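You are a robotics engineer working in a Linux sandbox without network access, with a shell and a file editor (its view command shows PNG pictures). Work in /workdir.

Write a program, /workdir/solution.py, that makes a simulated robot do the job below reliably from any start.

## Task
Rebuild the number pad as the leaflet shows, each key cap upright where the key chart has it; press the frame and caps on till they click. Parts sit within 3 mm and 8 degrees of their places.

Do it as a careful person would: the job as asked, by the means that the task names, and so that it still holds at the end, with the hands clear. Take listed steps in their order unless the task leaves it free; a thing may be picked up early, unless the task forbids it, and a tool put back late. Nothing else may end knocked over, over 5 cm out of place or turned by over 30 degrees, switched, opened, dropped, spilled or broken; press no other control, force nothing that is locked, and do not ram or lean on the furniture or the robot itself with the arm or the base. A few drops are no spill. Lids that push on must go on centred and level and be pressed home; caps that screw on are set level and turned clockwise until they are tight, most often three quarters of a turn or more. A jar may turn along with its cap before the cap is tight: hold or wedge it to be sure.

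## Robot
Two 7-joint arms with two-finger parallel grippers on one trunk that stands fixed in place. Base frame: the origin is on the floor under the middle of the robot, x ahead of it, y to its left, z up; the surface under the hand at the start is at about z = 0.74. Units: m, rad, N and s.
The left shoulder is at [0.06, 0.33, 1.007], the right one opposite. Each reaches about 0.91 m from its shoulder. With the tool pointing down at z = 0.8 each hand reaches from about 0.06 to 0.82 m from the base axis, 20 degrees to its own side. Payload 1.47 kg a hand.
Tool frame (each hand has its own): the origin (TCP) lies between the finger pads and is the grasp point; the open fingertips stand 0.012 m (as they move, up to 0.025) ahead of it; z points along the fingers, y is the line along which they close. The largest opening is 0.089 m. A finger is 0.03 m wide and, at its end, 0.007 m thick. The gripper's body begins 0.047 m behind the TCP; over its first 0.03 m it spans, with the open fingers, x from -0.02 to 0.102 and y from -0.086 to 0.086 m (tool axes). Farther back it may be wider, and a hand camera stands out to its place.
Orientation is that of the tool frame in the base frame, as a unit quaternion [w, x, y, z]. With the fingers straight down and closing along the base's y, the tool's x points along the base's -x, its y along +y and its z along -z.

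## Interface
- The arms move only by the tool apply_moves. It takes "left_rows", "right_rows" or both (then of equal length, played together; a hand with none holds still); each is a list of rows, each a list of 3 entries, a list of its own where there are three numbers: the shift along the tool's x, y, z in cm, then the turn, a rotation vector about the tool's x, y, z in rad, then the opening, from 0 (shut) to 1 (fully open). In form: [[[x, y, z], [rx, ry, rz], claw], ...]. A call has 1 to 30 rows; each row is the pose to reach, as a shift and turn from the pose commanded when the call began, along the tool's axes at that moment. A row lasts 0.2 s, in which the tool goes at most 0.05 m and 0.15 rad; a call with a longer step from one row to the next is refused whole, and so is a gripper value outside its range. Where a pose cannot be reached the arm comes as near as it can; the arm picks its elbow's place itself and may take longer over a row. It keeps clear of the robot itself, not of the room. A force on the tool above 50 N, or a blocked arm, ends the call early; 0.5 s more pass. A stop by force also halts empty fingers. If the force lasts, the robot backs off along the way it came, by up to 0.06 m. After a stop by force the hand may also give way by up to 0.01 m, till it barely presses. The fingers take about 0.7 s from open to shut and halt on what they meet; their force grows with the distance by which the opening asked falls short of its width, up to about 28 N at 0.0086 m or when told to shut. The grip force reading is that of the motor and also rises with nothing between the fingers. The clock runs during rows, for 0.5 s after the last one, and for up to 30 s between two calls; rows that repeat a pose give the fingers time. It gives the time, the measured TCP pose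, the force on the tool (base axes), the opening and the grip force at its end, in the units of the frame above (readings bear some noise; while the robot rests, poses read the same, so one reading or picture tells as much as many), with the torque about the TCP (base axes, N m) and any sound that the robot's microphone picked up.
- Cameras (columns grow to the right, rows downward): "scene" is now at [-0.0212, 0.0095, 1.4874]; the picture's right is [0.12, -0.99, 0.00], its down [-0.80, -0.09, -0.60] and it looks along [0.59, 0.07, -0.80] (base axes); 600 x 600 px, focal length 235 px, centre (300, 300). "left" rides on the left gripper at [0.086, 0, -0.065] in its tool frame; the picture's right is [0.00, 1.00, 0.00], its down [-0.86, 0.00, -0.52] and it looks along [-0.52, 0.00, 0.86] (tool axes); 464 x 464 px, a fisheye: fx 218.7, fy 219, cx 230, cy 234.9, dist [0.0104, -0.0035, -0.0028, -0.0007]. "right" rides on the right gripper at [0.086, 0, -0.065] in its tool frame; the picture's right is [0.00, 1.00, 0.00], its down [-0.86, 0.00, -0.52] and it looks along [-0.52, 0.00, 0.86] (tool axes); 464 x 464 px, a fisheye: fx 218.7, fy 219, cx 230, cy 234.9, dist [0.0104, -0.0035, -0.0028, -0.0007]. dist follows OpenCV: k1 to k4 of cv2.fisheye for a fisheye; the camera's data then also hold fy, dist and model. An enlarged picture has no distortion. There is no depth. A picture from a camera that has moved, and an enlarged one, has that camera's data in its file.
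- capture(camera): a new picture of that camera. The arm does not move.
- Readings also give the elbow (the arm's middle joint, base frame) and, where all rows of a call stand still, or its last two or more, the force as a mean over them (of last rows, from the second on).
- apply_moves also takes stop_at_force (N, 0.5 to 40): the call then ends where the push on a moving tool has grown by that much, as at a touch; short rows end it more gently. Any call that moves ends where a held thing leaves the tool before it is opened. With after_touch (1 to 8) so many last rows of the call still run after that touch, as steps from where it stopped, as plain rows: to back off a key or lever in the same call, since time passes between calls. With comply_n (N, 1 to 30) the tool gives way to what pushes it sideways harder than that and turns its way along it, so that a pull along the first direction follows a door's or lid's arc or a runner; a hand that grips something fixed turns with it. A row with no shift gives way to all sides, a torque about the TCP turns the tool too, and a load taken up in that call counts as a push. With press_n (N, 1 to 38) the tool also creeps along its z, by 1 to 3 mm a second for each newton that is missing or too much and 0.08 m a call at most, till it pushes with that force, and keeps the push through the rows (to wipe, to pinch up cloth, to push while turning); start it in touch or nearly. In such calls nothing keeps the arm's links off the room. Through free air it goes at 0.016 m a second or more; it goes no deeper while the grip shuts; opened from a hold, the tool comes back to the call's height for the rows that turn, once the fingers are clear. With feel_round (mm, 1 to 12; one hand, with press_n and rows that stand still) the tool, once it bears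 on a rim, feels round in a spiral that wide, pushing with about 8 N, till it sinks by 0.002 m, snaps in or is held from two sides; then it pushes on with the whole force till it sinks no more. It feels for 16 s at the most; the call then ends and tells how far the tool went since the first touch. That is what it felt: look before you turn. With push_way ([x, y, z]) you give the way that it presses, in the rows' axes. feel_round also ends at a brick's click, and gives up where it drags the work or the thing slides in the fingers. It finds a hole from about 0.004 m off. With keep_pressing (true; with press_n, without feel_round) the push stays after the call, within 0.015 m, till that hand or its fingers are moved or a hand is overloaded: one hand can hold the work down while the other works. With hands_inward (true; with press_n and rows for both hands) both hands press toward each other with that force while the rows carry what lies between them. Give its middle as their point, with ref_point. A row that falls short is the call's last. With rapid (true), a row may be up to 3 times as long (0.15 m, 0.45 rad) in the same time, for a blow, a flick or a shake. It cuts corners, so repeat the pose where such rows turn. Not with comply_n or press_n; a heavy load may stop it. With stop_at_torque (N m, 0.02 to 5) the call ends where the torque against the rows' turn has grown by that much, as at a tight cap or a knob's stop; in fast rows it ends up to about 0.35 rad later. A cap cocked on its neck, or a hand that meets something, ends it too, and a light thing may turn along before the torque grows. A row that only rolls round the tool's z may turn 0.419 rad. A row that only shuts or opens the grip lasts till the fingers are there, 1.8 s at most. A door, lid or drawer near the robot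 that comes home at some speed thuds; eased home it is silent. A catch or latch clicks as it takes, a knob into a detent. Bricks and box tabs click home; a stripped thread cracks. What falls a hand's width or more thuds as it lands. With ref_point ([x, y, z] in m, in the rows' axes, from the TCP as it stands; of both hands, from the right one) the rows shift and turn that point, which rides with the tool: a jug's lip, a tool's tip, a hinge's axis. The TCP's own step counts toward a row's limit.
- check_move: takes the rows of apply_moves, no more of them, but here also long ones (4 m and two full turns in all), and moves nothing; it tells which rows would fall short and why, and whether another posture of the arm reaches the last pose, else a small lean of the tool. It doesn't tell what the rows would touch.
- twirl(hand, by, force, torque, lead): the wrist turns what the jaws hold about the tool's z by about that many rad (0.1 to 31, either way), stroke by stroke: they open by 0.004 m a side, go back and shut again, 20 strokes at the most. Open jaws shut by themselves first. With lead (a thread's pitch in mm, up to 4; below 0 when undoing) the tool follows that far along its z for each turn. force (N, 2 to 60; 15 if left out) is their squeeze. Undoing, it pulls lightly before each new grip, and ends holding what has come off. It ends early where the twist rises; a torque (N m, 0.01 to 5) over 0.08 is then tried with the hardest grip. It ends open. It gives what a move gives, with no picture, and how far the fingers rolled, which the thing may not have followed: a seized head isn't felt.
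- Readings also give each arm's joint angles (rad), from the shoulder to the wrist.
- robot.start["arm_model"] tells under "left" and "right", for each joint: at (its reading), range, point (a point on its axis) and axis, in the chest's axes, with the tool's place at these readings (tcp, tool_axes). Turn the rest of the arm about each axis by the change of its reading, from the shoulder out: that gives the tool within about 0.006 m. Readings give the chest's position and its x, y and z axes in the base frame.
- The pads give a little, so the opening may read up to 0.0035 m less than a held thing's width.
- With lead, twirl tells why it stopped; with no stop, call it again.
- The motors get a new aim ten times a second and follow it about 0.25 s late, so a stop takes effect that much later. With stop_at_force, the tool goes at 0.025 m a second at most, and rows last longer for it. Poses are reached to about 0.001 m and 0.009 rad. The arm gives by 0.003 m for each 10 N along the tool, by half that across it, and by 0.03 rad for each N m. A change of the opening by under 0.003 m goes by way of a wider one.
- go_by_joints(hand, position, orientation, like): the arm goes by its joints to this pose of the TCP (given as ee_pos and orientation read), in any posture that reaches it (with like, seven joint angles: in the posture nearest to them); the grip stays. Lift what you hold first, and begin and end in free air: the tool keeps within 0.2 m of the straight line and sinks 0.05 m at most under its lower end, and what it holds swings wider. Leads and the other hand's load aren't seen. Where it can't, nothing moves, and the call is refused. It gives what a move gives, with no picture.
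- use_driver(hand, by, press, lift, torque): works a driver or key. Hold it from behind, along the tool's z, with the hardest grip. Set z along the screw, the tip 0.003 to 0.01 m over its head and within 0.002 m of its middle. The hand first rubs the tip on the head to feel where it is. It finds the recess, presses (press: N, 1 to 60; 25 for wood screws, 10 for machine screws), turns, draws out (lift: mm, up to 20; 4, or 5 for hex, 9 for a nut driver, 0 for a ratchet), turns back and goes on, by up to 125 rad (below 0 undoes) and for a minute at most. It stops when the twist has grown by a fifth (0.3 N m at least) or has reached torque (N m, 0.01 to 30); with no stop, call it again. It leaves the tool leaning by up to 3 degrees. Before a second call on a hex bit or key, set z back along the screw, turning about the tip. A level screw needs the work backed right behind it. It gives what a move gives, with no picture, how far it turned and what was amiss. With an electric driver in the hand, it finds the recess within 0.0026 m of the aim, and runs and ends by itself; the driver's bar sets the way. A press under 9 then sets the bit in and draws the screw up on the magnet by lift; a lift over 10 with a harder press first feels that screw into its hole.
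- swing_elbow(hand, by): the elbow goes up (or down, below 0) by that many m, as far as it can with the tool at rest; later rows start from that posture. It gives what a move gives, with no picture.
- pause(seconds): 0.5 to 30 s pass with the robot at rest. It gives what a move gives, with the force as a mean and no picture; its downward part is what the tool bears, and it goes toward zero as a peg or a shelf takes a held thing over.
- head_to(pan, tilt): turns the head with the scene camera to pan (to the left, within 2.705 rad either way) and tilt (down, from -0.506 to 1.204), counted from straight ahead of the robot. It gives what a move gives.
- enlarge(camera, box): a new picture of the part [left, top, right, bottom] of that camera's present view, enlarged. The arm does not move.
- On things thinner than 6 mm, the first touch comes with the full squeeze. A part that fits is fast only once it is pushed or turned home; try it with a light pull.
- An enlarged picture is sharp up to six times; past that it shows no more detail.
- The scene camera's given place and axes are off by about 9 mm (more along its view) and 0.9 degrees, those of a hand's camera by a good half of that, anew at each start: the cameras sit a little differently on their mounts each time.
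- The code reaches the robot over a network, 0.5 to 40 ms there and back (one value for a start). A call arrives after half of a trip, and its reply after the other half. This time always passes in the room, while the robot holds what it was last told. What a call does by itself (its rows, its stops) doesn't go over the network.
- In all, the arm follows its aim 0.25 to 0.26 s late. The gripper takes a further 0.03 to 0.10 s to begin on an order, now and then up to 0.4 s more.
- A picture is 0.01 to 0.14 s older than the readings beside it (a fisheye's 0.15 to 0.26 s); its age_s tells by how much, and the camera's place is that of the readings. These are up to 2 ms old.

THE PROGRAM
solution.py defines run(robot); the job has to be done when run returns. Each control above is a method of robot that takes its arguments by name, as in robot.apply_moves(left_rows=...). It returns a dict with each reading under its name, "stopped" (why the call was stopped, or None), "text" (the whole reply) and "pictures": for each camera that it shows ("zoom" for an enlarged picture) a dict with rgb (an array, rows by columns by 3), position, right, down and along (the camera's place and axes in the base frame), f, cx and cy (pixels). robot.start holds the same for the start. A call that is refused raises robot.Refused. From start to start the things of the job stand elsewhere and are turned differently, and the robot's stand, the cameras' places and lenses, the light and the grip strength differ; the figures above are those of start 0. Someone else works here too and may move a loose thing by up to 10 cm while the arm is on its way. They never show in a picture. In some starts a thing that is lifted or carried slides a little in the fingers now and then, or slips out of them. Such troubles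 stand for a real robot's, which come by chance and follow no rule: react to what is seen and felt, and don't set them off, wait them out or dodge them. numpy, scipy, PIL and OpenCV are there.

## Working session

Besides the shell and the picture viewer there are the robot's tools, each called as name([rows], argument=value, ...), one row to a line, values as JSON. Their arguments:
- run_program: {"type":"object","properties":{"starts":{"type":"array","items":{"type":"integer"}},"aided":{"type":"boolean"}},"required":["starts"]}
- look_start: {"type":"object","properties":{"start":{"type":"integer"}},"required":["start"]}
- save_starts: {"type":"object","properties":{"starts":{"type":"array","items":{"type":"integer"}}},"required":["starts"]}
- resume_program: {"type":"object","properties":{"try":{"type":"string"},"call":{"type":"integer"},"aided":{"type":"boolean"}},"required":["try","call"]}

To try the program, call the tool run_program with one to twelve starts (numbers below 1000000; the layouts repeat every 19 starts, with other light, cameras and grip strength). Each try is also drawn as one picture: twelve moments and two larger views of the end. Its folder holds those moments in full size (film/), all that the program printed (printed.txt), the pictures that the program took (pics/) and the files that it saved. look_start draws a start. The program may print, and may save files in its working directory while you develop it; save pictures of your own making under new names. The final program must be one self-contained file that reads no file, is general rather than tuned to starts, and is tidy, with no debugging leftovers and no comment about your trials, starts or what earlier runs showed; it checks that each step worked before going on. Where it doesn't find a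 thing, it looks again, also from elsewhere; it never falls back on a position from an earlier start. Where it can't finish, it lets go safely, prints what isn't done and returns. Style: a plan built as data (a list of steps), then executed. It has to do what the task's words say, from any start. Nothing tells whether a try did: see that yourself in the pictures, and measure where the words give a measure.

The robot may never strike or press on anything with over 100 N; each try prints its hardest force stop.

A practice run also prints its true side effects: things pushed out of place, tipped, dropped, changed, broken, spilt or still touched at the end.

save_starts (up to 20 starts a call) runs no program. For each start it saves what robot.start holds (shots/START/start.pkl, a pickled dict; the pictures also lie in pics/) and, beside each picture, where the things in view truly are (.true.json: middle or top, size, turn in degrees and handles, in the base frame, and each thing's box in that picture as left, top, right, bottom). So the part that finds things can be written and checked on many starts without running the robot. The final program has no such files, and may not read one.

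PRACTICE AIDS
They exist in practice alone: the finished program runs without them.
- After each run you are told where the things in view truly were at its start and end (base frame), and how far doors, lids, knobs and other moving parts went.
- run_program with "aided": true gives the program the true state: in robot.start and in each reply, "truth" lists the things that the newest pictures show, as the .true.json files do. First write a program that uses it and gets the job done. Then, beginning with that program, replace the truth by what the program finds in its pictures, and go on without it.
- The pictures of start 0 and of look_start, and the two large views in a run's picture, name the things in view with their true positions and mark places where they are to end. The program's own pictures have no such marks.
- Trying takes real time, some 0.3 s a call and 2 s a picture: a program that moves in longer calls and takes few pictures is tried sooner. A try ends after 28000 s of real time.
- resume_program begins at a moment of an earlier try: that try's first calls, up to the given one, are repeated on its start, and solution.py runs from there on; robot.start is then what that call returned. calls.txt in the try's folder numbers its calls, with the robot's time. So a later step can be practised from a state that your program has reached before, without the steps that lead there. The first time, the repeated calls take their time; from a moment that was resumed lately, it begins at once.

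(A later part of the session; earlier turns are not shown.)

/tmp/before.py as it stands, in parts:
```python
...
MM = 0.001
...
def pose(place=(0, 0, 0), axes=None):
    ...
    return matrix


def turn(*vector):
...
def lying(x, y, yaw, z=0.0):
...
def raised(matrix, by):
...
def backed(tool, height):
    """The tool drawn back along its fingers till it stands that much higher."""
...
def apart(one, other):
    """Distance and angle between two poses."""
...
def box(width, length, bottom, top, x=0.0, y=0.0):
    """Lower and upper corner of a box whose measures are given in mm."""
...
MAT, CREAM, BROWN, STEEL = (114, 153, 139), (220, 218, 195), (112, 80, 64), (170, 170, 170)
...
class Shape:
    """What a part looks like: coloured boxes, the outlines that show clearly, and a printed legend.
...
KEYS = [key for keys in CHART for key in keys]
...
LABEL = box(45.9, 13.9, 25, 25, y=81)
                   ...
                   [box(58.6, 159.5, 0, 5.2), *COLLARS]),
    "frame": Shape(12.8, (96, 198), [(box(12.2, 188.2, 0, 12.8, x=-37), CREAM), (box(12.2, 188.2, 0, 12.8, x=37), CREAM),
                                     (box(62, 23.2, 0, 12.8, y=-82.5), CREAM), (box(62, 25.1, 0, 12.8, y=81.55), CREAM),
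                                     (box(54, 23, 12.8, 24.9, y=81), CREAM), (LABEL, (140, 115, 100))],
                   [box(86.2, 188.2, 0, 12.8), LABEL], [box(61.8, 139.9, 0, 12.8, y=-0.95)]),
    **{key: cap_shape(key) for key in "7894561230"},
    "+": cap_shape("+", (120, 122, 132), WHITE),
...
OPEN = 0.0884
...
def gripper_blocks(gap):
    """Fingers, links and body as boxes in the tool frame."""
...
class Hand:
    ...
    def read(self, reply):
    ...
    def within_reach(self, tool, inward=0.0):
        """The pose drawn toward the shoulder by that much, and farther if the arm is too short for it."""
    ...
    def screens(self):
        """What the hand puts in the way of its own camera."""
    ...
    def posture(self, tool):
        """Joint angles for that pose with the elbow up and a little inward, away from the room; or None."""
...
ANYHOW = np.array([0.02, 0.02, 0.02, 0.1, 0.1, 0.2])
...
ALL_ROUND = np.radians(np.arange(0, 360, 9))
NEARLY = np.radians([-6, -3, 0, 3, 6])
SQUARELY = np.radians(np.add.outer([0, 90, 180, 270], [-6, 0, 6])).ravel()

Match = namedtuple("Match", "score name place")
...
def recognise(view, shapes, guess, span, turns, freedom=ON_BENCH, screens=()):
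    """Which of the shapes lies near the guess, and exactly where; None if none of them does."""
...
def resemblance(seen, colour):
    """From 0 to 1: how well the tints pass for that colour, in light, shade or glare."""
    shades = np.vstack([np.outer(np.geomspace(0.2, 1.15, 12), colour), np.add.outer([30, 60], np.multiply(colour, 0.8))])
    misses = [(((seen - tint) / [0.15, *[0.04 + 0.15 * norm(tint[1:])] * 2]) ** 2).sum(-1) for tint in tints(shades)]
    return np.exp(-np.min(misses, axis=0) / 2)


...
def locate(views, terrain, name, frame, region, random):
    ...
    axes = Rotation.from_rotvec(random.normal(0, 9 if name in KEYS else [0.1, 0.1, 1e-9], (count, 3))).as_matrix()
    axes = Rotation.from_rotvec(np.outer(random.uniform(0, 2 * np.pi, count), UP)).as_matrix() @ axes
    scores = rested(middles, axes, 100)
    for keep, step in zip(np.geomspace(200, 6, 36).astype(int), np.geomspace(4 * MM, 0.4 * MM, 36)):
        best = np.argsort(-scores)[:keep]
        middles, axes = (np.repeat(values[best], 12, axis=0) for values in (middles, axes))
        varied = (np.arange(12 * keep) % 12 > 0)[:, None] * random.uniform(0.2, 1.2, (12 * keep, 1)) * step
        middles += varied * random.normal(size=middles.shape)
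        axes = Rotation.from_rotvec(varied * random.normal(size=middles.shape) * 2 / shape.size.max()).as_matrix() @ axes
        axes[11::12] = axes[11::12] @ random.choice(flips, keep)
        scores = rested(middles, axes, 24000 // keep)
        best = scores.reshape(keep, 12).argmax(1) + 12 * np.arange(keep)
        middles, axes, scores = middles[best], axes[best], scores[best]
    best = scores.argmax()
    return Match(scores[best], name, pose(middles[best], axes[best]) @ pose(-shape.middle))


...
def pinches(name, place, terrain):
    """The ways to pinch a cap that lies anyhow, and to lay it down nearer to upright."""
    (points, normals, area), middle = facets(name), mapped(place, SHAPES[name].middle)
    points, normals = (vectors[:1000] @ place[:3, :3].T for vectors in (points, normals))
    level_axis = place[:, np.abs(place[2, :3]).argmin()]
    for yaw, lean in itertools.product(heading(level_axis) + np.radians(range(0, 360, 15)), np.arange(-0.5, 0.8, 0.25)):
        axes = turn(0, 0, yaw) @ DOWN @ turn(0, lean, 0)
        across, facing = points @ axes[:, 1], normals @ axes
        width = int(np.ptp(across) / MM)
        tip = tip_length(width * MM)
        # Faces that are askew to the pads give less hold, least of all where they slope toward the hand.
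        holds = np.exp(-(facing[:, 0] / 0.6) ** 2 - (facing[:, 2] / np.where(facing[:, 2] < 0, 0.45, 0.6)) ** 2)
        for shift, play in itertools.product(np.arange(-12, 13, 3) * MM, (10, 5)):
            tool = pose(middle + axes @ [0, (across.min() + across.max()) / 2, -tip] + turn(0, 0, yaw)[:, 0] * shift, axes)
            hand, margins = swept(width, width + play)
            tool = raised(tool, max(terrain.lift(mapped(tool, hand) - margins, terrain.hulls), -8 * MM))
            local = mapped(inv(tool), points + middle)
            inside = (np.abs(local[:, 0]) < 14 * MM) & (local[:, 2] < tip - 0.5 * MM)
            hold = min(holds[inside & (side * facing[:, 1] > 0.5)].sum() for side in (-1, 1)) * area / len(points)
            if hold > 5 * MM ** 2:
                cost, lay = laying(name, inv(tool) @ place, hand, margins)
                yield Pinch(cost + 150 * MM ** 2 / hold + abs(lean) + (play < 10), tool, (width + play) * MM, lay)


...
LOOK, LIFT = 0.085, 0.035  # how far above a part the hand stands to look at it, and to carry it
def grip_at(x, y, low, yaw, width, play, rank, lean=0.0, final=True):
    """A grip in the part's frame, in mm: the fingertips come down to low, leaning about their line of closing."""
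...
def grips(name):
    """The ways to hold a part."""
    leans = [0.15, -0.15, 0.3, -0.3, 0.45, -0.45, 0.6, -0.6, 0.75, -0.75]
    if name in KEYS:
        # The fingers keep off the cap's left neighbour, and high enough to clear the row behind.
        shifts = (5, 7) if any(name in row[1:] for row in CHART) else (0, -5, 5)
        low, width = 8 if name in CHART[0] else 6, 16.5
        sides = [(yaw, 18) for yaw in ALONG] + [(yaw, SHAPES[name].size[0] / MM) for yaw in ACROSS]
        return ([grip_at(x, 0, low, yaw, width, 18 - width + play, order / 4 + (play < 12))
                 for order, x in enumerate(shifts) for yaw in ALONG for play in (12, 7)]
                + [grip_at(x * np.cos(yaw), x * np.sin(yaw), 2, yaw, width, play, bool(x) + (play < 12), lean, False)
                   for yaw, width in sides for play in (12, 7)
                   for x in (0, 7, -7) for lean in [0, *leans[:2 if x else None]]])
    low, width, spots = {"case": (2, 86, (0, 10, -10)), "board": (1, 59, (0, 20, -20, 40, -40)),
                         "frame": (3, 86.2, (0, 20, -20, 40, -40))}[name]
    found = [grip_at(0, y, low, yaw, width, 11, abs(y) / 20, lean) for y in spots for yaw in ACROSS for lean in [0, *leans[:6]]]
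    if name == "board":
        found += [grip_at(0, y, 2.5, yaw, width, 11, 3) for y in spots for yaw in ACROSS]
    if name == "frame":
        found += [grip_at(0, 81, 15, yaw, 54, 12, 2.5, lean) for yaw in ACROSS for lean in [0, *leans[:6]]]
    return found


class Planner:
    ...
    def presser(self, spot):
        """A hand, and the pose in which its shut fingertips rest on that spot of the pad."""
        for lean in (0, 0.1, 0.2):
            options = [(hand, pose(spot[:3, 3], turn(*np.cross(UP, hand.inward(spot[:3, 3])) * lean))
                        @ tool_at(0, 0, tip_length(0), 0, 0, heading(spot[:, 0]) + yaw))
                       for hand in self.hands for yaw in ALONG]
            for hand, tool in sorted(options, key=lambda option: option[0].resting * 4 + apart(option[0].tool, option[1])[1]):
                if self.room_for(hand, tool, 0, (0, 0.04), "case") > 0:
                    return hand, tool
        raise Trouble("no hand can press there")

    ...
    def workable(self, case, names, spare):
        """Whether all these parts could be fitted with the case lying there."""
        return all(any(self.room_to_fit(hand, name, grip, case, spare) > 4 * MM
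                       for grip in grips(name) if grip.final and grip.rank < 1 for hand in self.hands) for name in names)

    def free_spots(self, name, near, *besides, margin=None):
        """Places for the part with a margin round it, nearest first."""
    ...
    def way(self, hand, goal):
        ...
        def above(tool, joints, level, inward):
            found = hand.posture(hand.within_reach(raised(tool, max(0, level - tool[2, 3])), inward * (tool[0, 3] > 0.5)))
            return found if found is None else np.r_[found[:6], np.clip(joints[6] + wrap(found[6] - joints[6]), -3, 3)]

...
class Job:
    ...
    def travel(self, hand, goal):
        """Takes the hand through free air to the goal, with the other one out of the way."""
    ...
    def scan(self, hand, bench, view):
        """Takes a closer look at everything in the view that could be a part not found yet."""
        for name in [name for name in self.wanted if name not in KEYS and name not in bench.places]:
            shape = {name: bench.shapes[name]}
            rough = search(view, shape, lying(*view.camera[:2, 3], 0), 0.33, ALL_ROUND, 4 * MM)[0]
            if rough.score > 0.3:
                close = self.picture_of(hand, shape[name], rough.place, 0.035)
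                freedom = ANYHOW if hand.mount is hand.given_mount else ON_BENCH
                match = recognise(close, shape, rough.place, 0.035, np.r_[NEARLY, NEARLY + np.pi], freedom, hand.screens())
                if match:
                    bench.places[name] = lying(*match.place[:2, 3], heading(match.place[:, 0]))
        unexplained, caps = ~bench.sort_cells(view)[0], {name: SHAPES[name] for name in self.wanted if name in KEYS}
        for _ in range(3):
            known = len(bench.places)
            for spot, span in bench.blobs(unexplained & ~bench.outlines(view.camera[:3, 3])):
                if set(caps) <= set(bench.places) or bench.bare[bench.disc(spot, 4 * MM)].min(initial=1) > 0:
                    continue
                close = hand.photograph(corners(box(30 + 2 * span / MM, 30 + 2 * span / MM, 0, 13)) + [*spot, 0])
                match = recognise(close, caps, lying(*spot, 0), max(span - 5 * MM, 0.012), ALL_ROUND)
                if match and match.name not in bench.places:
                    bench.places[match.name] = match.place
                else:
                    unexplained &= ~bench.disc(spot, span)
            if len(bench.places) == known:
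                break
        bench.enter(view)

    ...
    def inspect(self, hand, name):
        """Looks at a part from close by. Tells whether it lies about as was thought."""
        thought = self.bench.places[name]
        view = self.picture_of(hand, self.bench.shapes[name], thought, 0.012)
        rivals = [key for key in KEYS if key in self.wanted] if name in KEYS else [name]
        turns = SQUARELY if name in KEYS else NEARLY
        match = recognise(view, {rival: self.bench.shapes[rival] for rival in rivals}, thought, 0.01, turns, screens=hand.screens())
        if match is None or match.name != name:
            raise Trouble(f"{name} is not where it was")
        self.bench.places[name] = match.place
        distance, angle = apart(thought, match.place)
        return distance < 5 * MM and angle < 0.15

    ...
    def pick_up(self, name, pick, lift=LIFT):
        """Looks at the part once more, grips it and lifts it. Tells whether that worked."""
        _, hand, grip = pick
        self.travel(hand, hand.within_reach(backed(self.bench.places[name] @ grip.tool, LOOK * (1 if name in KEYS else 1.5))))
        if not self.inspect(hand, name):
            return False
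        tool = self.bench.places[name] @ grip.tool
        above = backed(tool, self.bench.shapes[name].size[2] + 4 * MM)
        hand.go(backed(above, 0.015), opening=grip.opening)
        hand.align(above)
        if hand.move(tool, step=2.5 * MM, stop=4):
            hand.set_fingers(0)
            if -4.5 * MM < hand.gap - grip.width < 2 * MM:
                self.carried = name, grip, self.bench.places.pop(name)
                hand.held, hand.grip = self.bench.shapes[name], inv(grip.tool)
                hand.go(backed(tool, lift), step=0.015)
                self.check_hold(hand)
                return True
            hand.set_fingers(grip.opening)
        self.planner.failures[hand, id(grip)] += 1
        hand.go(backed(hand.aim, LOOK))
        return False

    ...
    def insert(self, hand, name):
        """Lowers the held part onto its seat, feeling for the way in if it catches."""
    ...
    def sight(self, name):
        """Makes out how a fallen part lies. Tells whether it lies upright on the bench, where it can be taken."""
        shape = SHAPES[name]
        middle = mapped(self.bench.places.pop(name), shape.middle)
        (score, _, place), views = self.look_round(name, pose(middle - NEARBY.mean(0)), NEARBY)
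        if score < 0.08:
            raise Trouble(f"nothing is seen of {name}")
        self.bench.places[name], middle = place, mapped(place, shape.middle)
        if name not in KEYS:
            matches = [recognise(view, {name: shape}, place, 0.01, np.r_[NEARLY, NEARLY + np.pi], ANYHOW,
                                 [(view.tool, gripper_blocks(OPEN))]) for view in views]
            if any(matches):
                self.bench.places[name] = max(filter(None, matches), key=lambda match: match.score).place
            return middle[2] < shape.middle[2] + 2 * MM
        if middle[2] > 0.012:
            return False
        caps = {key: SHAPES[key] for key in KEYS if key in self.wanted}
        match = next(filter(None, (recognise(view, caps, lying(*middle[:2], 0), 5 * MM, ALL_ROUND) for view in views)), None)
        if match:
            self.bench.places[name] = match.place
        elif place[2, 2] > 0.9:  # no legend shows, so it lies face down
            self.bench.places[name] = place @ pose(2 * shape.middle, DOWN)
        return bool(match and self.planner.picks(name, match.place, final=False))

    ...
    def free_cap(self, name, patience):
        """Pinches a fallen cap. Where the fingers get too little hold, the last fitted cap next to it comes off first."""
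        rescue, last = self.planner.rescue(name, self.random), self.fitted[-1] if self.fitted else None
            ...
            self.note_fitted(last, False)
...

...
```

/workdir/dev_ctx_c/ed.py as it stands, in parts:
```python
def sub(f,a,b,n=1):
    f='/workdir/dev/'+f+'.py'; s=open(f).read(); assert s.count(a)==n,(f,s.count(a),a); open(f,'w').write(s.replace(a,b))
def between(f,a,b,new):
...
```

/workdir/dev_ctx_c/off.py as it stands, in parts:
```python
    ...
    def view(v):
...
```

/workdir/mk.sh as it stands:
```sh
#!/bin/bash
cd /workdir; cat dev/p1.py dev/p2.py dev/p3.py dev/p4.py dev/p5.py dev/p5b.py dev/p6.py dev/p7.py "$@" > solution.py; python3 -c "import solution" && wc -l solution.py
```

```bash
cd /workdir && cat dev/ed.py && python3 - <<'E'
import sys; sys.path.insert(0,'/workdir/dev')
from ed import sub
sub('p2','''    "frame": Shape(12.8, (96, 198), [(box(12.2, 188.2, 0, 12.8, x=-37), CREAM), (box(12.2, 188.2, 0, 12.8, x=37), CREAM),
                                     (box(62, 23.2, 0, 12.8, y=-82.5), CREAM), (box(62, 25.1, 0, 12.8, y=81.55), CREAM),
                                     (box(54, 23, 12.8, 24.9, y=81), CREAM), (LABEL, (140, 115, 100))],
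''','''    "frame": Shape(12.8, (96, 198),
                   [(box(12.2, 188.2, 0, 12.8, x=-37), CREAM), (box(12.2, 188.2, 0, 12.8, x=37), CREAM),
                    (box(62, 23.2, 0, 12.8, y=-82.5), CREAM), (box(62, 25.1, 0, 12.8, y=81.55), CREAM),
                    (box(54, 23, 12.8, 24.9, y=81), CREAM), (LABEL, (140, 115, 100))],
''')
sub('p5b','''    shades = np.vstack([np.outer(np.geomspace(0.2, 1.15, 12), colour), np.add.outer([30, 60], np.multiply(colour, 0.8))])
''','''    shades = np.vstack([np.outer(np.geomspace(0.2, 1.15, 12), colour),
                        np.add.outer([30, 60], np.multiply(colour, 0.8))])
''')
sub('p5b','''        axes = Rotation.from_rotvec(varied * random.normal(size=middles.shape) * 2 / shape.size.max()).as_matrix() @ axes
''','''        twists = varied * random.normal(size=middles.shape) * 2 / shape.size.max()
        axes = Rotation.from_rotvec(twists).as_matrix() @ axes
''')
sub('p5b','''            tool = pose(middle + axes @ [0, (across.min() + across.max()) / 2, -tip] + turn(0, 0, yaw)[:, 0] * shift, axes)
''','''            tool = pose(middle + axes @ [0, (across.min() + across.max()) / 2, -tip] + turn(0, 0, yaw)[:, 0] * shift,
                        axes)
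''')
sub('p6','''    found = [grip_at(0, y, low, yaw, width, 11, abs(y) / 20, lean) for y in spots for yaw in ACROSS for lean in [0, *leans[:6]]]
''','''    found = [grip_at(0, y, low, yaw, width, 11, abs(y) / 20, lean)
             for y in spots for yaw in ACROSS for lean in [0, *leans[:6]]]
''')
sub('p6','''            for hand, tool in sorted(options, key=lambda option: option[0].resting * 4 + apart(option[0].tool, option[1])[1]):
''','''            options.sort(key=lambda option: option[0].resting * 4 + apart(option[0].tool, option[1])[1])
            for hand, tool in options:
''')
sub('p6','''                       for grip in grips(name) if grip.final and grip.rank < 1 for hand in self.hands) for name in names)
''','''                       for grip in grips(name) if grip.final and grip.rank < 1 for hand in self.hands)
                   for name in names)
''')
sub('p6','''            found = hand.posture(hand.within_reach(raised(tool, max(0, level - tool[2, 3])), inward * (tool[0, 3] > 0.5)))
''','''            higher = raised(tool, max(0, level - tool[2, 3]))
            found = hand.posture(hand.within_reach(higher, inward * (tool[0, 3] > 0.5)))
''')
sub('p7','''                match = recognise(close, shape, rough.place, 0.035, np.r_[NEARLY, NEARLY + np.pi], freedom, hand.screens())
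''','''                match = recognise(close, shape, rough.place, 0.035, EITHER_WAY, freedom, hand.screens())
''')
sub('p7','''            matches = [recognise(view, {name: shape}, place, 0.01, np.r_[NEARLY, NEARLY + np.pi], ANYHOW,
                                 [(view.tool, gripper_blocks(OPEN))]) for view in views]
''','''            matches = [recognise(view, {name: shape}, place, 0.01, EITHER_WAY, ANYHOW,
                                 [(view.tool, gripper_blocks(OPEN))]) for view in views]
''')
sub('p4','''NEARLY = np.radians([-6, -3, 0, 3, 6])
''','''NEARLY = np.radians([-6, -3, 0, 3, 6])
EITHER_WAY = np.r_[NEARLY, NEARLY + np.pi]
''')
sub('p7','''        match = recognise(view, {rival: self.bench.shapes[rival] for rival in rivals}, thought, 0.01, turns, screens=hand.screens())
''','''        shapes = {rival: self.bench.shapes[rival] for rival in rivals}
        match = recognise(view, shapes, thought, 0.01, turns, screens=hand.screens())
''')
sub('p7','''        self.travel(hand, hand.within_reach(backed(self.bench.places[name] @ grip.tool, LOOK * (1 if name in KEYS else 1.5))))
''','''        height = LOOK * (1 if name in KEYS else 1.5)
        self.travel(hand, hand.within_reach(backed(self.bench.places[name] @ grip.tool, height)))
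''')
sub('p7','''        match = next(filter(None, (recognise(view, caps, lying(*middle[:2], 0), 5 * MM, ALL_ROUND) for view in views)), None)
''','''        matches = (recognise(view, caps, lying(*middle[:2], 0), 5 * MM, ALL_ROUND) for view in views)
        match = next(filter(None, matches), None)
''')
sub('p7','''"""Pinches a fallen cap. Where the fingers get too little hold, the last fitted cap next to it comes off first."""''','''"""Pinches a fallen cap. If the fingers get too little hold, the last fitted cap beside it comes off first."""''')
E
python3 - <<'E'
import re
for f in ['p1','p2','p3','p4','p5','p5b','p6','p7']:
    p=f'/workdir/dev/{f}.py'; s=open(p).read().strip('\n')+'\n'
    if f!='p1': s='\n\n'+s
    open(p,'w').write(s)
E
./mk.sh && awk 'length>120' solution.py; diff /tmp/before.py solution.py
```

```text
def sub(f,a,b,n=1):
    f='/workdir/dev/'+f+'.py'; s=open(f).read(); assert s.count(a)==n,(f,s.count(a),a); open(f,'w').write(s.replace(a,b))
def between(f,a,b,new):
    f='/workdir/dev/'+f+'.py'; s=open(f).read(); assert s.count(a)==1,(s.count(a),a); i=s.index(a); j=s.index(b,i+1) if b else len(s); open(f,'w').write(s[:i]+new+s[j:])
1756 solution.py
137d136
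< 
256,258c255,258
<     "frame": Shape(12.8, (96, 198), [(box(12.2, 188.2, 0, 12.8, x=-37), CREAM), (box(12.2, 188.2, 0, 12.8, x=37), CREAM),
<                                      (box(62, 23.2, 0, 12.8, y=-82.5), CREAM), (box(62, 25.1, 0, 12.8, y=81.55), CREAM),
<                                      (box(54, 23, 12.8, 24.9, y=81), CREAM), (LABEL, (140, 115, 100))],
---
>     "frame": Shape(12.8, (96, 198),
>                    [(box(12.2, 188.2, 0, 12.8, x=-37), CREAM), (box(12.2, 188.2, 0, 12.8, x=37), CREAM),
>                     (box(62, 23.2, 0, 12.8, y=-82.5), CREAM), (box(62, 25.1, 0, 12.8, y=81.55), CREAM),
>                     (box(54, 23, 12.8, 24.9, y=81), CREAM), (LABEL, (140, 115, 100))],
273a274
> 
553a555
> EITHER_WAY = np.r_[NEARLY, NEARLY + np.pi]
827c829,830
<     shades = np.vstack([np.outer(np.geomspace(0.2, 1.15, 12), colour), np.add.outer([30, 60], np.multiply(colour, 0.8))])
---
>     shades = np.vstack([np.outer(np.geomspace(0.2, 1.15, 12), colour),
>                         np.add.outer([30, 60], np.multiply(colour, 0.8))])
898c901,902
<         axes = Rotation.from_rotvec(varied * random.normal(size=middles.shape) * 2 / shape.size.max()).as_matrix() @ axes
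---
>         twists = varied * random.normal(size=middles.shape) * 2 / shape.size.max()
>         axes = Rotation.from_rotvec(twists).as_matrix() @ axes
946c950,951
<             tool = pose(middle + axes @ [0, (across.min() + across.max()) / 2, -tip] + turn(0, 0, yaw)[:, 0] * shift, axes)
---
>             tool = pose(middle + axes @ [0, (across.min() + across.max()) / 2, -tip] + turn(0, 0, yaw)[:, 0] * shift,
>                         axes)
992c997,998
<     found = [grip_at(0, y, low, yaw, width, 11, abs(y) / 20, lean) for y in spots for yaw in ACROSS for lean in [0, *leans[:6]]]
---
>     found = [grip_at(0, y, low, yaw, width, 11, abs(y) / 20, lean)
>              for y in spots for yaw in ACROSS for lean in [0, *leans[:6]]]
1082c1088,1089
<             for hand, tool in sorted(options, key=lambda option: option[0].resting * 4 + apart(option[0].tool, option[1])[1]):
---
>             options.sort(key=lambda option: option[0].resting * 4 + apart(option[0].tool, option[1])[1])
>             for hand, tool in options:
1094c1101,1102
<                        for grip in grips(name) if grip.final and grip.rank < 1 for hand in self.hands) for name in names)
---
>                        for grip in grips(name) if grip.final and grip.rank < 1 for hand in self.hands)
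>                    for name in names)
1122c1130,1131
<             found = hand.posture(hand.within_reach(raised(tool, max(0, level - tool[2, 3])), inward * (tool[0, 3] > 0.5)))
---
>             higher = raised(tool, max(0, level - tool[2, 3]))
>             found = hand.posture(hand.within_reach(higher, inward * (tool[0, 3] > 0.5)))
1249c1258
<                 match = recognise(close, shape, rough.place, 0.035, np.r_[NEARLY, NEARLY + np.pi], freedom, hand.screens())
---
>                 match = recognise(close, shape, rough.place, 0.035, EITHER_WAY, freedom, hand.screens())
1332c1341,1342
<         match = recognise(view, {rival: self.bench.shapes[rival] for rival in rivals}, thought, 0.01, turns, screens=hand.screens())
---
>         shapes = {rival: self.bench.shapes[rival] for rival in rivals}
>         match = recognise(view, shapes, thought, 0.01, turns, screens=hand.screens())
1370c1380,1381
<         self.travel(hand, hand.within_reach(backed(self.bench.places[name] @ grip.tool, LOOK * (1 if name in KEYS else 1.5))))
---
>         height = LOOK * (1 if name in KEYS else 1.5)
>         self.travel(hand, hand.within_reach(backed(self.bench.places[name] @ grip.tool, height)))
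1600c1611
<             matches = [recognise(view, {name: shape}, place, 0.01, np.r_[NEARLY, NEARLY + np.pi], ANYHOW,
---
>             matches = [recognise(view, {name: shape}, place, 0.01, EITHER_WAY, ANYHOW,
1608c1619,1620
<         match = next(filter(None, (recognise(view, caps, lying(*middle[:2], 0), 5 * MM, ALL_ROUND) for view in views)), None)
---
>         matches = (recognise(view, caps, lying(*middle[:2], 0), 5 * MM, ALL_ROUND) for view in views)
>         match = next(filter(None, matches), None)
1637c1649
<         """Pinches a fallen cap. Where the fingers get too little hold, the last fitted cap next to it comes off first."""
---
>         """Pinches a fallen cap. If the fingers get too little hold, the last fitted cap beside it comes off first."""
```

```bash
cd /workdir && mkdir -p backup && cp -r dev backup/dev_032 && cp solution.py backup/solution_032.py && grep -n -i -E 'truth|open\(|pickle|debug|import os' solution.py
```

```text
(no output)
```

run_program(starts=[79,80,81,82,83,84,85,86,87,88])

```text
start 79: the program ran to its end; ended at 1066 s after 885 calls; force stops 0; side effects: none; picture: runs/032_start79/film.png
truly, at the start (base frame, m): keypad case middle [0.597, 0.053, 0.753], turned -94.0 degrees; switch board middle [0.698, 0.174, 0.746], turned -92.0 degrees; top frame middle [0.726, 0.321, 0.752], turned -87.0 degrees; key cap middle [0.653, -0.228, 0.746], turned 59.0 degrees; key cap middle [0.745, 0.061, 0.746], turned 84.0 degrees; key cap middle [0.77, -0.108, 0.746], turned 103.0 degrees; key cap middle [0.824, -0.133, 0.746], turned -165.0 degrees; key cap middle [0.807, -0.045, 0.746], turned 150.0 degrees; key cap middle [0.679, -0.109, 0.746], turned -96.0 degrees; key cap middle [0.532, 0.19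, 0.746], turned -156.0 degrees; key cap middle [0.707, -0.155, 0.746], turned -24.0 degrees; key cap middle [0.581, -0.092, 0.746], turned 86.0 degrees; key cap middle [0.532, -0.053, 0.746], turned 83.0 degrees; key cap middle [0.815, 0.054, 0.746], turned 50.0 degrees; key cap middle [0.743, -0.051, 0.746], turned 149.0 degrees; key cap middle [0.815, 0.152, 0.746], turned 105.0 degrees
truly, at the end (base frame, m): keypad case middle [0.597, 0.053, 0.753], turned -94.0 degrees; switch board middle [0.597, 0.053, 0.763], turned -94.0 degrees; top frame middle [0.597, 0.053, 0.771], turned -93.0 degrees; key cap middle [0.656, 0.069, 0.778], turned -94.0 degrees; key cap middle [0.655, 0.049, 0.778], turned -93.0 degrees; key cap middle [0.654, 0.03, 0.778], turned -94.0 degrees; key cap middle [0.627, 0.071, 0.778], turned -92.0 degrees; key cap middle [0.625, 0.051, 0.778], turned -93.0 degrees; key cap middle [0.624, 0.032, 0.778], turned -93.0 degrees; key cap middle [0.597, 0.073, 0.778], turned -94.0 degrees; key cap middle [0.596, 0.053, 0.778], turned -94.0 degrees; key cap middle [0.595, 0.034, 0.778], turned -94.0 degrees; key cap middle [0.568, 0.075, 0.778], turned -92.0 degrees; key cap middle [0.567, 0.055, 0.778], turned -94.0 degrees; key cap middle [0.565, 0.036, 0.778], turned -94.0 degrees; key cap middle [0.537, 0.057, 0.778], turned -94.0 degrees
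The number pad is rebuilt.

start 80: the program ran to its end; ended at 971 s after 799 calls; force stops 1, the hardest at 50 N; side effects: none; picture: runs/032_start80/film.png
truly, at the start (base frame, m): keypad case middle [0.596, -0.01, 0.753], turned -90.0 degrees; switch board middle [0.613, 0.088, 0.746], turned -91.0 degrees; top frame middle [0.521, 0.234, 0.752], turned -96.0 degrees; key cap middle [0.738, -0.017, 0.746], turned -55.0 degrees; key cap middle [0.534, -0.152, 0.746], turned -19.0 degrees; key cap middle [0.452, -0.151, 0.746], turned 111.0 degrees; key cap middle [0.675, 0.208, 0.746], turned -76.0 degrees; key cap middle [0.481, -0.248, 0.746], turned 134.0 degrees; key cap middle [0.652, -0.287, 0.746], turned 139.0 degrees; key cap middle [0.569, -0.092, 0.746], turned -7.0 degrees; key cap middle [0.473, -0.07, 0.746], turned 100.0 degrees; key cap middle [0.45, 0.008, 0.746], turned -163.0 degrees; key cap middle [0.627, -0.136, 0.746], turned 130.0 degrees; key cap middle [0.623, 0.147, 0.746], turned 161.0 degrees; key cap middle [0.565, -0.212, 0.746], turned -25.0 degrees; key cap middle [0.669, -0.115, 0.746], turned -100.0 degrees
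truly, at the end (base frame, m): keypad case middle [0.596, -0.01, 0.753], turned -90.0 degrees; switch board middle [0.596, -0.01, 0.763], turned -90.0 degrees; top frame middle [0.596, -0.01, 0.771], turned -90.0 degrees; key cap middle [0.654, 0.01, 0.778], turned -90.0 degrees; key cap middle [0.654, -0.009, 0.778], turned -91.0 degrees; key cap middle [0.655, -0.029, 0.778], turned -90.0 degrees; key cap middle [0.625, 0.01, 0.778], turned -90.0 degrees; key cap middle [0.625, -0.01, 0.778], turned -90.0 degrees; key cap middle [0.625, -0.029, 0.778], turned -89.0 degrees; key cap middle [0.595, 0.01, 0.778], turned -89.0 degrees; key cap middle [0.595, -0.01, 0.778], turned -89.0 degrees; key cap middle [0.596, -0.029, 0.778], turned -90.0 degrees; key cap middle [0.566, 0.01, 0.778], turned -90.0 degrees; key cap middle [0.566, -0.01, 0.778], turned -90.0 degrees; key cap middle [0.566, -0.029, 0.778], turned -90.0 degrees; key cap middle [0.536, -0.01, 0.778], turned -90.0 degrees
Trouble while trying to press the frame on: frame is not where it was.
The number pad is rebuilt.

start 81: the program ran to its end; ended at 1089 s after 889 calls; force stops 0; side effects: none; picture: runs/032_start81/film.png
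truly, at the start (base frame, m): keypad case middle [0.6, 0.05, 0.753], turned -84.0 degrees; switch board middle [0.596, 0.165, 0.746], turned -87.0 degrees; top frame middle [0.526, 0.303, 0.752], turned 112.0 degrees; key cap middle [0.711, -0.185, 0.746], turned -22.0 degrees; key cap middle [0.435, -0.012, 0.746], turned -61.0 degrees; key cap middle [0.388, -0.02, 0.746], turned -38.0 degrees; key cap middle [0.389, 0.095, 0.746], turned 169.0 degrees; key cap middle [0.615, -0.103, 0.746], turned 129.0 degrees; key cap middle [0.499, -0.098, 0.746], turned 94.0 degrees; key cap middle [0.566, -0.228, 0.746], turned -116.0 degrees; key cap middle [0.659, -0.134, 0.746], turned -117.0 degrees; key cap middle [0.464, 0.093, 0.746], turned -29.0 degrees; key cap middle [0.57, -0.132, 0.746], turned 105.0 degrees; key cap middle [0.552, -0.069, 0.746], turned 8.0 degrees; key cap middle [0.633, -0.049, 0.746], turned 88.0 degrees; key cap middle [0.687, 0.273, 0.746], turned -149.0 degrees
truly, at the end (base frame, m): keypad case middle [0.6, 0.05, 0.753], turned -84.0 degrees; switch board middle [0.6, 0.05, 0.763], turned -84.0 degrees; top frame middle [0.6, 0.05, 0.771], turned -84.0 degrees; key cap middle [0.656, 0.075, 0.778], turned -84.0 degrees; key cap middle [0.658, 0.056, 0.778], turned -84.0 degrees; key cap middle [0.66, 0.037, 0.778], turned -85.0 degrees; key cap middle [0.626, 0.072, 0.778], turned -85.0 degrees; key cap middle [0.628, 0.053, 0.778], turned -84.0 degrees; key cap middle [0.63, 0.034, 0.778], turned -85.0 degrees; key cap middle [0.597, 0.07, 0.778], turned -84.0 degrees; key cap middle [0.599, 0.05, 0.778], turned -85.0 degrees; key cap middle [0.601, 0.031, 0.778], turned -84.0 degrees; key cap middle [0.568, 0.067, 0.778],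 turned -85.0 degrees; key cap middle [0.57, 0.047, 0.778], turned -85.0 degrees; key cap middle [0.572, 0.028, 0.778], turned -85.0 degrees; key cap middle [0.54, 0.044, 0.778], turned -84.0 degrees
Trouble while trying to press on the cap 0: stopped (right hand): the held thing left the tool; the commanded pose is now the measured one.
The number pad is rebuilt.

start 82: the program ran to its end; ended at 894 s after 764 calls; force stops 0; side effects: none; picture: runs/032_start82/film.png
truly, at the start (base frame, m): keypad case middle [0.657, 0.01, 0.753], turned -98.0 degrees; switch board middle [0.67, 0.12, 0.746], turned -84.0 degrees; top frame middle [0.641, 0.239, 0.752], turned -87.0 degrees; key cap middle [0.526, -0.03, 0.746], turned 48.0 degrees; key cap middle [0.642, -0.18, 0.746], turned -95.0 degrees; key cap middle [0.461, 0.067, 0.746], turned -68.0 degrees; key cap middle [0.42, -0.105, 0.746], turned -17.0 degrees; key cap middle [0.487, -0.193, 0.746], turned -9.0 degrees; key cap middle [0.475, 0.104, 0.746], turned -2.0 degrees; key cap middle [0.76, -0.086, 0.746], turned -178.0 degrees; key cap middle [0.532, 0.06, 0.746], turned -7.0 degrees; key cap middle [0.593, -0.082, 0.746], turned 148.0 degrees; key cap middle [0.541, -0.123, 0.746], turned 107.0 degrees; key cap middle [0.693, -0.087, 0.746], turned -90.0 degrees; key cap middle [0.582, -0.245, 0.746], turned 67.0 degrees; key cap middle [0.493, -0.293, 0.746], turned 4.0 degrees
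truly, at the end (base frame, m): keypad case middle [0.616, 0.016, 0.753], turned -98.0 degrees; switch board middle [0.616, 0.016, 0.763], turned -98.0 degrees; top frame middle [0.616, 0.016, 0.771], turned -98.0 degrees; key cap middle [0.676, 0.027, 0.778], turned -98.0 degrees; key cap middle [0.673, 0.008, 0.778], turned -98.0 degrees; key cap middle [0.67, -0.012, 0.778], turned -98.0 degrees; key cap middle [0.647, 0.031, 0.778], turned -98.0 degrees; key cap middle [0.644, 0.012, 0.778], turned -98.0 degrees; key cap middle [0.641, -0.008, 0.778], turned -98.0 degrees; key cap middle [0.617, 0.035, 0.778], turned -98.0 degrees; key cap middle [0.615, 0.016, 0.778], turned -98.0 degrees; key cap middle [0.612, -0.003, 0.778], turned -99.0 degrees; key cap middle [0.588, 0.039, 0.778], turned -98.0 degrees; key cap middle [0.585, 0.02, 0.778], turned -98.0 degrees; key cap middle [0.583, 0.001, 0.778], turned -98.0 degrees; key cap middle [0.556, 0.024, 0.778], turned -98.0 degrees
The number pad is rebuilt.

start 83: the program ran to its end; ended at 913 s after 754 calls; force stops 0; side effects: none; picture: runs/032_start83/film.png
truly, at the start (base frame, m): keypad case middle [0.594, -0.023, 0.753], turned -91.0 degrees; switch board middle [0.527, 0.131, 0.746], turned -85.0 degrees; top frame middle [0.608, 0.267, 0.752], turned 65.0 degrees; key cap middle [0.341, -0.094, 0.746], turned 99.0 degrees; key cap middle [0.724, -0.084, 0.746], turned 149.0 degrees; key cap middle [0.441, -0.049, 0.746], turned 4.0 degrees; key cap middle [0.551, -0.312, 0.746], turned 10.0 degrees; key cap middle [0.74, 0.072, 0.746], turned -137.0 degrees; key cap middle [0.435, -0.239, 0.746], turned -37.0 degrees; key cap middle [0.379, -0.051, 0.746],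 turned 137.0 degrees; key cap middle [0.565, -0.102, 0.746], turned 24.0 degrees; key cap middle [0.472, -0.127, 0.746], turned -53.0 degrees; key cap middle [0.581, -0.142, 0.746], turned 122.0 degrees; key cap middle [0.65, -0.155, 0.746], turned 154.0 degrees; key cap middle [0.454, -0.291, 0.746], turned -10.0 degrees; key cap middle [0.632, -0.206, 0.746], turned -167.0 degrees
truly, at the end (base frame, m): keypad case middle [0.593, -0.023, 0.753], turned -91.0 degrees; switch board middle [0.594, -0.022, 0.763], turned -91.0 degrees; top frame middle [0.593, -0.023, 0.771], turned -91.0 degrees; key cap middle [0.652, -0.004, 0.778], turned -91.0 degrees; key cap middle [0.652, -0.023, 0.778], turned -91.0 degrees; key cap middle [0.651, -0.043, 0.778], turned -91.0 degrees; key cap middle [0.622, -0.003, 0.778], turned -91.0 degrees; key cap middle [0.622, -0.023, 0.778], turned -91.0 degrees; key cap middle [0.622, -0.042, 0.778], turned -91.0 degrees; key cap middle [0.593, -0.003, 0.778], turned -91.0 degrees; key cap middle [0.593, -0.022, 0.778], turned -91.0 degrees; key cap middle [0.592, -0.042, 0.778], turned -91.0 degrees; key cap middle [0.563, -0.002, 0.778], turned -91.0 degrees; key cap middle [0.563, -0.022, 0.778], turned -91.0 degrees; key cap middle [0.563, -0.041, 0.778], turned -91.0 degrees; key cap middle [0.534, -0.021, 0.778], turned -91.0 degrees
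The number pad is rebuilt.

start 84: the program ran to its end; ended at 855 s after 728 calls; force stops 0; side effects: none; picture: runs/032_start84/film.png
truly, at the start (base frame, m): keypad case middle [0.596, 0.04, 0.753], turned -90.0 degrees; switch board middle [0.61, 0.159, 0.746], turned -87.0 degrees; top frame middle [0.605, 0.343, 0.752], turned 87.0 degrees; key cap middle [0.413, 0.071, 0.746], turned -119.0 degrees; key cap middle [0.464, -0.029, 0.746], turned -85.0 degrees; key cap middle [0.442, 0.14, 0.746], turned 133.0 degrees; key cap middle [0.736, 0.162, 0.746], turned -148.0 degrees; key cap middle [0.513, -0.072, 0.746], turned -56.0 degrees; key cap middle [0.712, -0.145, 0.746], turned 166.0 degrees; key cap middle [0.733, -0.013, 0.746], turned 88.0 degrees; key cap middle [0.611, -0.032, 0.746], turned 79.0 degrees; key cap middle [0.72, 0.029, 0.746], turned -162.0 degrees; key cap middle [0.589, -0.08, 0.746], turned 160.0 degrees; key cap middle [0.661, -0.049, 0.746], turned 159.0 degrees; key cap middle [0.498, 0.122, 0.746], turned -33.0 degrees; key cap middle [0.464, -0.204, 0.746], turned -155.0 degrees
truly, at the end (base frame, m): keypad case middle [0.596, 0.04, 0.753], turned -90.0 degrees; switch board middle [0.596, 0.04, 0.763], turned -90.0 degrees; top frame middle [0.596, 0.04, 0.771], turned -90.0 degrees; key cap middle [0.654, 0.06, 0.778], turned -90.0 degrees; key cap middle [0.654, 0.04, 0.778], turned -91.0 degrees; key cap middle [0.654, 0.021, 0.778], turned -90.0 degrees; key cap middle [0.624, 0.06, 0.778], turned -90.0 degrees; key cap middle [0.624, 0.04, 0.778], turned -90.0 degrees; key cap middle [0.624, 0.021, 0.778], turned -90.0 degrees; key cap middle [0.595, 0.06, 0.778], turned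 -89.0 degrees; key cap middle [0.595, 0.04, 0.778], turned -89.0 degrees; key cap middle [0.595, 0.021, 0.778], turned -90.0 degrees; key cap middle [0.565, 0.06, 0.778], turned -90.0 degrees; key cap middle [0.565, 0.04, 0.778], turned -90.0 degrees; key cap middle [0.565, 0.021, 0.778], turned -90.0 degrees; key cap middle [0.536, 0.04, 0.778], turned -90.0 degrees
The number pad is rebuilt.

start 85: the program ran to its end; ended at 1195 s after 960 calls; force stops 0; side effects: none; picture: runs/032_start85/film.png
truly, at the start (base frame, m): keypad case middle [0.43, -0.013, 0.753], turned -94.0 degrees; switch board middle [0.601, 0.112, 0.746], turned -93.0 degrees; top frame middle [0.581, 0.254, 0.752], turned 69.0 degrees; key cap middle [0.62, -0.064, 0.746], turned 24.0 degrees; key cap middle [0.64, -0.017, 0.746], turned -111.0 degrees; key cap middle [0.589, -0.159, 0.746], turned -17.0 degrees; key cap middle [0.711, 0.075, 0.746], turned 142.0 degrees; key cap middle [0.685, -0.022, 0.746], turned -115.0 degrees; key cap middle [0.577, -0.016, 0.746], turned 166.0 degrees; key cap middle [0.592, -0.352, 0.746], turned -130.0 degrees; key cap middle [0.398, -0.118, 0.746], turned 123.0 degrees; key cap middle [0.625, -0.103, 0.746], turned 3.0 degrees; key cap middle [0.657, -0.164, 0.746], turned 14.0 degrees; key cap middle [0.438, -0.262, 0.746], turned -3.0 degrees; key cap middle [0.554, -0.19, 0.746], turned 94.0 degrees; key cap middle [0.473, -0.153, 0.746], turned 166.0 degrees
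truly, at the end (base frame, m): keypad case middle [0.431, -0.013, 0.753], turned -94.0 degrees; switch board middle [0.43, -0.014, 0.763], turned -94.0 degrees; top frame middle [0.431, -0.013, 0.771], turned -94.0 degrees; key cap middle [0.49, 0.001, 0.778], turned -95.0 degrees; key cap middle [0.488, -0.018, 0.778], turned -94.0 degrees; key cap middle [0.487, -0.037, 0.778], turned -93.0 degrees; key cap middle [0.46, 0.004, 0.778], turned -94.0 degrees; key cap middle [0.459, -0.016, 0.778], turned -95.0 degrees; key cap middle [0.457, -0.035, 0.778], turned -95.0 degrees; key cap middle [0.431, 0.006, 0.778], turned -95.0 degrees; key cap middle [0.429, -0.013, 0.778], turned -94.0 degrees; key cap middle [0.428, -0.033, 0.778], turned -95.0 degrees; key cap middle [0.401, 0.008, 0.778], turned -94.0 degrees; key cap middle [0.4, -0.011, 0.778], turned -95.0 degrees; key cap middle [0.399, -0.031, 0.778], turned -95.0 degrees; key cap middle [0.371, -0.009, 0.778], turned -94.0 degrees
Trouble while trying to press on the cap 6: stopped (right hand): the held thing left the tool; the commanded pose is now the measured one.
Trouble while trying to press on the cap ENTER: stopped (right hand): the held thing left the tool; the commanded pose is now the measured one.
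The number pad is rebuilt.

start 86: the program ran to its end; ended at 968 s after 808 calls; force stops 0; side effects: none; picture: runs/032_start86/film.png
truly, at the start (base frame, m): keypad case middle [0.438, 0.081, 0.753], turned -28.0 degrees; switch board middle [0.627, 0.189, 0.746], turned -79.0 degrees; top frame middle [0.649, 0.315, 0.752], turned 98.0 degrees; key cap middle [0.752, -0.121, 0.746], turned 134.0 degrees; key cap middle [0.622, -0.117, 0.746], turned -125.0 degrees; key cap middle [0.629, 0.07, 0.746], turned -74.0 degrees; key cap middle [0.51, -0.202, 0.746], turned -145.0 degrees; key cap middle [0.609, -0.173, 0.746], turned 61.0 degrees; key cap middle [0.704, -0.12, 0.746], turned -1.0 degrees; key cap middle [0.612, -0.05, 0.746], turned -131.0 degrees; key cap middle [0.715, 0.037, 0.746], turned 146.0 degrees; key cap middle [0.685, -0.029, 0.746], turned 156.0 degrees; key cap middle [0.584, -0.096, 0.746], turned 0.0 degrees; key cap middle [0.401, -0.102, 0.746], turned -126.0 degrees; key cap middle [0.558, 0.029, 0.746], turned 127.0 degrees; key cap middle [0.752, -0.227, 0.746], turned 44.0 degrees
truly, at the end (base frame, m): keypad case middle [0.438, 0.081, 0.753], turned -28.0 degrees; switch board middle [0.438, 0.081, 0.763], turned -28.0 degrees; top frame middle [0.438, 0.081, 0.771], turned -28.0 degrees; key cap middle [0.448, 0.142, 0.778], turned -28.0 degrees; key cap middle [0.466, 0.132, 0.778], turned -27.0 degrees; key cap middle [0.483, 0.123, 0.778], turned -28.0 degrees; key cap middle [0.434, 0.116, 0.778], turned -28.0 degrees; key cap middle [0.452, 0.106, 0.778], turned -28.0 degrees; key cap middle [0.469, 0.097, 0.778], turned -29.0 degrees; key cap middle [0.42, 0.09, 0.778],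 turned -29.0 degrees; key cap middle [0.438, 0.08, 0.778], turned -28.0 degrees; key cap middle [0.455, 0.071, 0.778], turned -29.0 degrees; key cap middle [0.406, 0.064, 0.778], turned -28.0 degrees; key cap middle [0.424, 0.054, 0.778], turned -29.0 degrees; key cap middle [0.441, 0.045, 0.778], turned -28.0 degrees; key cap middle [0.41, 0.029, 0.778], turned -28.0 degrees
The number pad is rebuilt.

start 87: the program ran to its end; ended at 964 s after 793 calls; force stops 0; side effects: none; picture: runs/032_start87/film.png
truly, at the start (base frame, m): keypad case middle [0.568, 0.045, 0.753], turned 86.0 degrees; switch board middle [0.578, 0.187, 0.746], turned -86.0 degrees; top frame middle [0.579, 0.302, 0.752], turned -82.0 degrees; key cap middle [0.705, -0.088, 0.746], turned 31.0 degrees; key cap middle [0.617, -0.158, 0.746], turned 30.0 degrees; key cap middle [0.729, 0.125, 0.746], turned 173.0 degrees; key cap middle [0.639, -0.243, 0.746], turned -160.0 degrees; key cap middle [0.418, 0.057, 0.746], turned -106.0 degrees; key cap middle [0.657, -0.052, 0.746], turned -66.0 degrees; key cap middle [0.363, -0.1, 0.746], turned -31.0 degrees; key cap middle [0.606, -0.101, 0.746], turned 127.0 degrees; key cap middle [0.548, -0.048, 0.746], turned -153.0 degrees; key cap middle [0.405, -0.115, 0.746], turned -4.0 degrees; key cap middle [0.726, -0.002, 0.746], turned -88.0 degrees; key cap middle [0.371, 0.01, 0.746], turned -117.0 degrees; key cap middle [0.54, -0.185, 0.746], turned -38.0 degrees
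truly, at the end (base frame, m): keypad case middle [0.568, 0.045, 0.753], turned 86.0 degrees; switch board middle [0.569, 0.045, 0.763], turned 86.0 degrees; top frame middle [0.568, 0.045, 0.771], turned 86.0 degrees; key cap middle [0.509, 0.03, 0.778], turned 86.0 degrees; key cap middle [0.511, 0.049, 0.778], turned 86.0 degrees; key cap middle [0.512, 0.068, 0.778], turned 86.0 degrees; key cap middle [0.539, 0.027, 0.778], turned 85.0 degrees; key cap middle [0.54, 0.047, 0.778], turned 86.0 degrees; key cap middle [0.542, 0.066, 0.778], turned 86.0 degrees; key cap middle [0.568, 0.025, 0.778], turned 86.0 degrees; key cap middle [0.57, 0.045, 0.778], turned 86.0 degrees; key cap middle [0.571, 0.064, 0.778], turned 86.0 degrees; key cap middle [0.598, 0.023, 0.778], turned 86.0 degrees; key cap middle [0.599, 0.043, 0.778], turned 86.0 degrees; key cap middle [0.6, 0.062, 0.778], turned 85.0 degrees; key cap middle [0.628, 0.041, 0.778], turned 86.0 degrees
Trouble while trying to press on the cap 4: 4 is not where it was.
The number pad is rebuilt.

start 88: the program ran to its end; ended at 1790 s after 1380 calls; force stops 0; side effects: none; picture: runs/032_start88/film.png
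truly, at the start (base frame, m): keypad case middle [0.701, 0.028, 0.753], turned -88.0 degrees; switch board middle [0.698, 0.164, 0.746], turned -94.0 degrees; top frame middle [0.67, 0.307, 0.752], turned 97.0 degrees; key cap middle [0.802, 0.102, 0.746], turned 78.0 degrees; key cap middle [0.754, -0.244, 0.746], turned 9.0 degrees; key cap middle [0.574, 0.212, 0.746], turned 170.0 degrees; key cap middle [0.737, -0.131, 0.746], turned 41.0 degrees; key cap middle [0.636, -0.092, 0.746], turned 16.0 degrees; key cap middle [0.549, 0.078, 0.746], turned 131.0 degrees; key cap middle [0.712, -0.299, 0.746], turned 129.0 degrees; key cap middle [0.778, -0.195, 0.746], turned 154.0 degrees; key cap middle [0.437, -0.083, 0.746], turned 171.0 degrees; key cap middle [0.517, 0.013, 0.746], turned -34.0 degrees; key cap middle [0.551, -0.106, 0.746], turned 131.0 degrees; key cap middle [0.763, -0.047, 0.746], turned 154.0 degrees; key cap middle [0.61, -0.23, 0.746], turned 90.0 degrees
truly, at the end (base frame, m): keypad case middle [0.631, 0.051, 0.753], turned -88.0 degrees; switch board middle [0.631, 0.051, 0.763], turned -88.0 degrees; top frame middle [0.631, 0.051, 0.771], turned -88.0 degrees; key cap middle [0.688, 0.073, 0.778], turned -88.0 degrees; key cap middle [0.689, 0.054, 0.778], turned -88.0 degrees; key cap middle [0.69, 0.034, 0.778], turned -87.0 degrees; key cap middle [0.659, 0.072, 0.778], turned -88.0 degrees; key cap middle [0.659, 0.052, 0.778], turned -88.0 degrees; key cap middle [0.66, 0.033, 0.778], turned -88.0 degrees; key cap middle [0.629, 0.071, 0.778], turned -88.0 degrees; key cap middle [0.63, 0.051, 0.778], turned -87.0 degrees; key cap middle [0.631, 0.032, 0.778], turned -87.0 degrees; key cap middle [0.6, 0.069, 0.778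], turned -88.0 degrees; key cap middle [0.6, 0.05, 0.778], turned -88.0 degrees; key cap middle [0.601, 0.03, 0.778], turned -88.0 degrees; key cap middle [0.571, 0.049, 0.778], turned -88.0 degrees
Trouble while trying to press on the cap 8: stopped (left hand): the held thing left the tool; the commanded pose is now the measured one.
Trouble while trying to press on the cap 9: stopped (left hand): the held thing left the tool; the commanded pose is now the measured one.
Trouble while trying to press on the cap 5: stopped (left hand): the held thing left the tool; the commanded pose is now the measured one.
The number pad is rebuilt.
```

```bash
cd /workdir; ls runs/032_start80 | head; for s in 79 80 81 82 83 84 85 86 87 88; do d=runs/032_start$s; echo $s snaps $(grep -c -i snap $d/calls.txt) pops $(grep -c -i 'pop' $d/calls.txt) thud $(grep -c -i thud $d/calls.txt); done; head -5 runs/032_start80/calls.txt | cut -c1-300; grep -n -i -E 'stop' runs/032_start80/calls.txt | grep -v stop_at | cut -c1-300 | head
```

```text
calls.txt
film
film.png
pics
printed.txt
solution.py
79 snaps 0 pops 0 thud 0
80 snaps 0 pops 0 thud 0
81 snaps 0 pops 0 thud 0
82 snaps 0 pops 0 thud 0
83 snaps 0 pops 0 thud 0
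84 snaps 0 pops 0 thud 0
85 snaps 0 pops 0 thud 0
86 snaps 0 pops 0 thud 0
87 snaps 0 pops 0 thud 0
88 snaps 0 pops 0 thud 0
1 3.4 s go_by_joints
2 6.8 s go_by_joints
3 8.6 s go_by_joints
4 10.5 s go_by_joints
5 12.0 s go_by_joints
```

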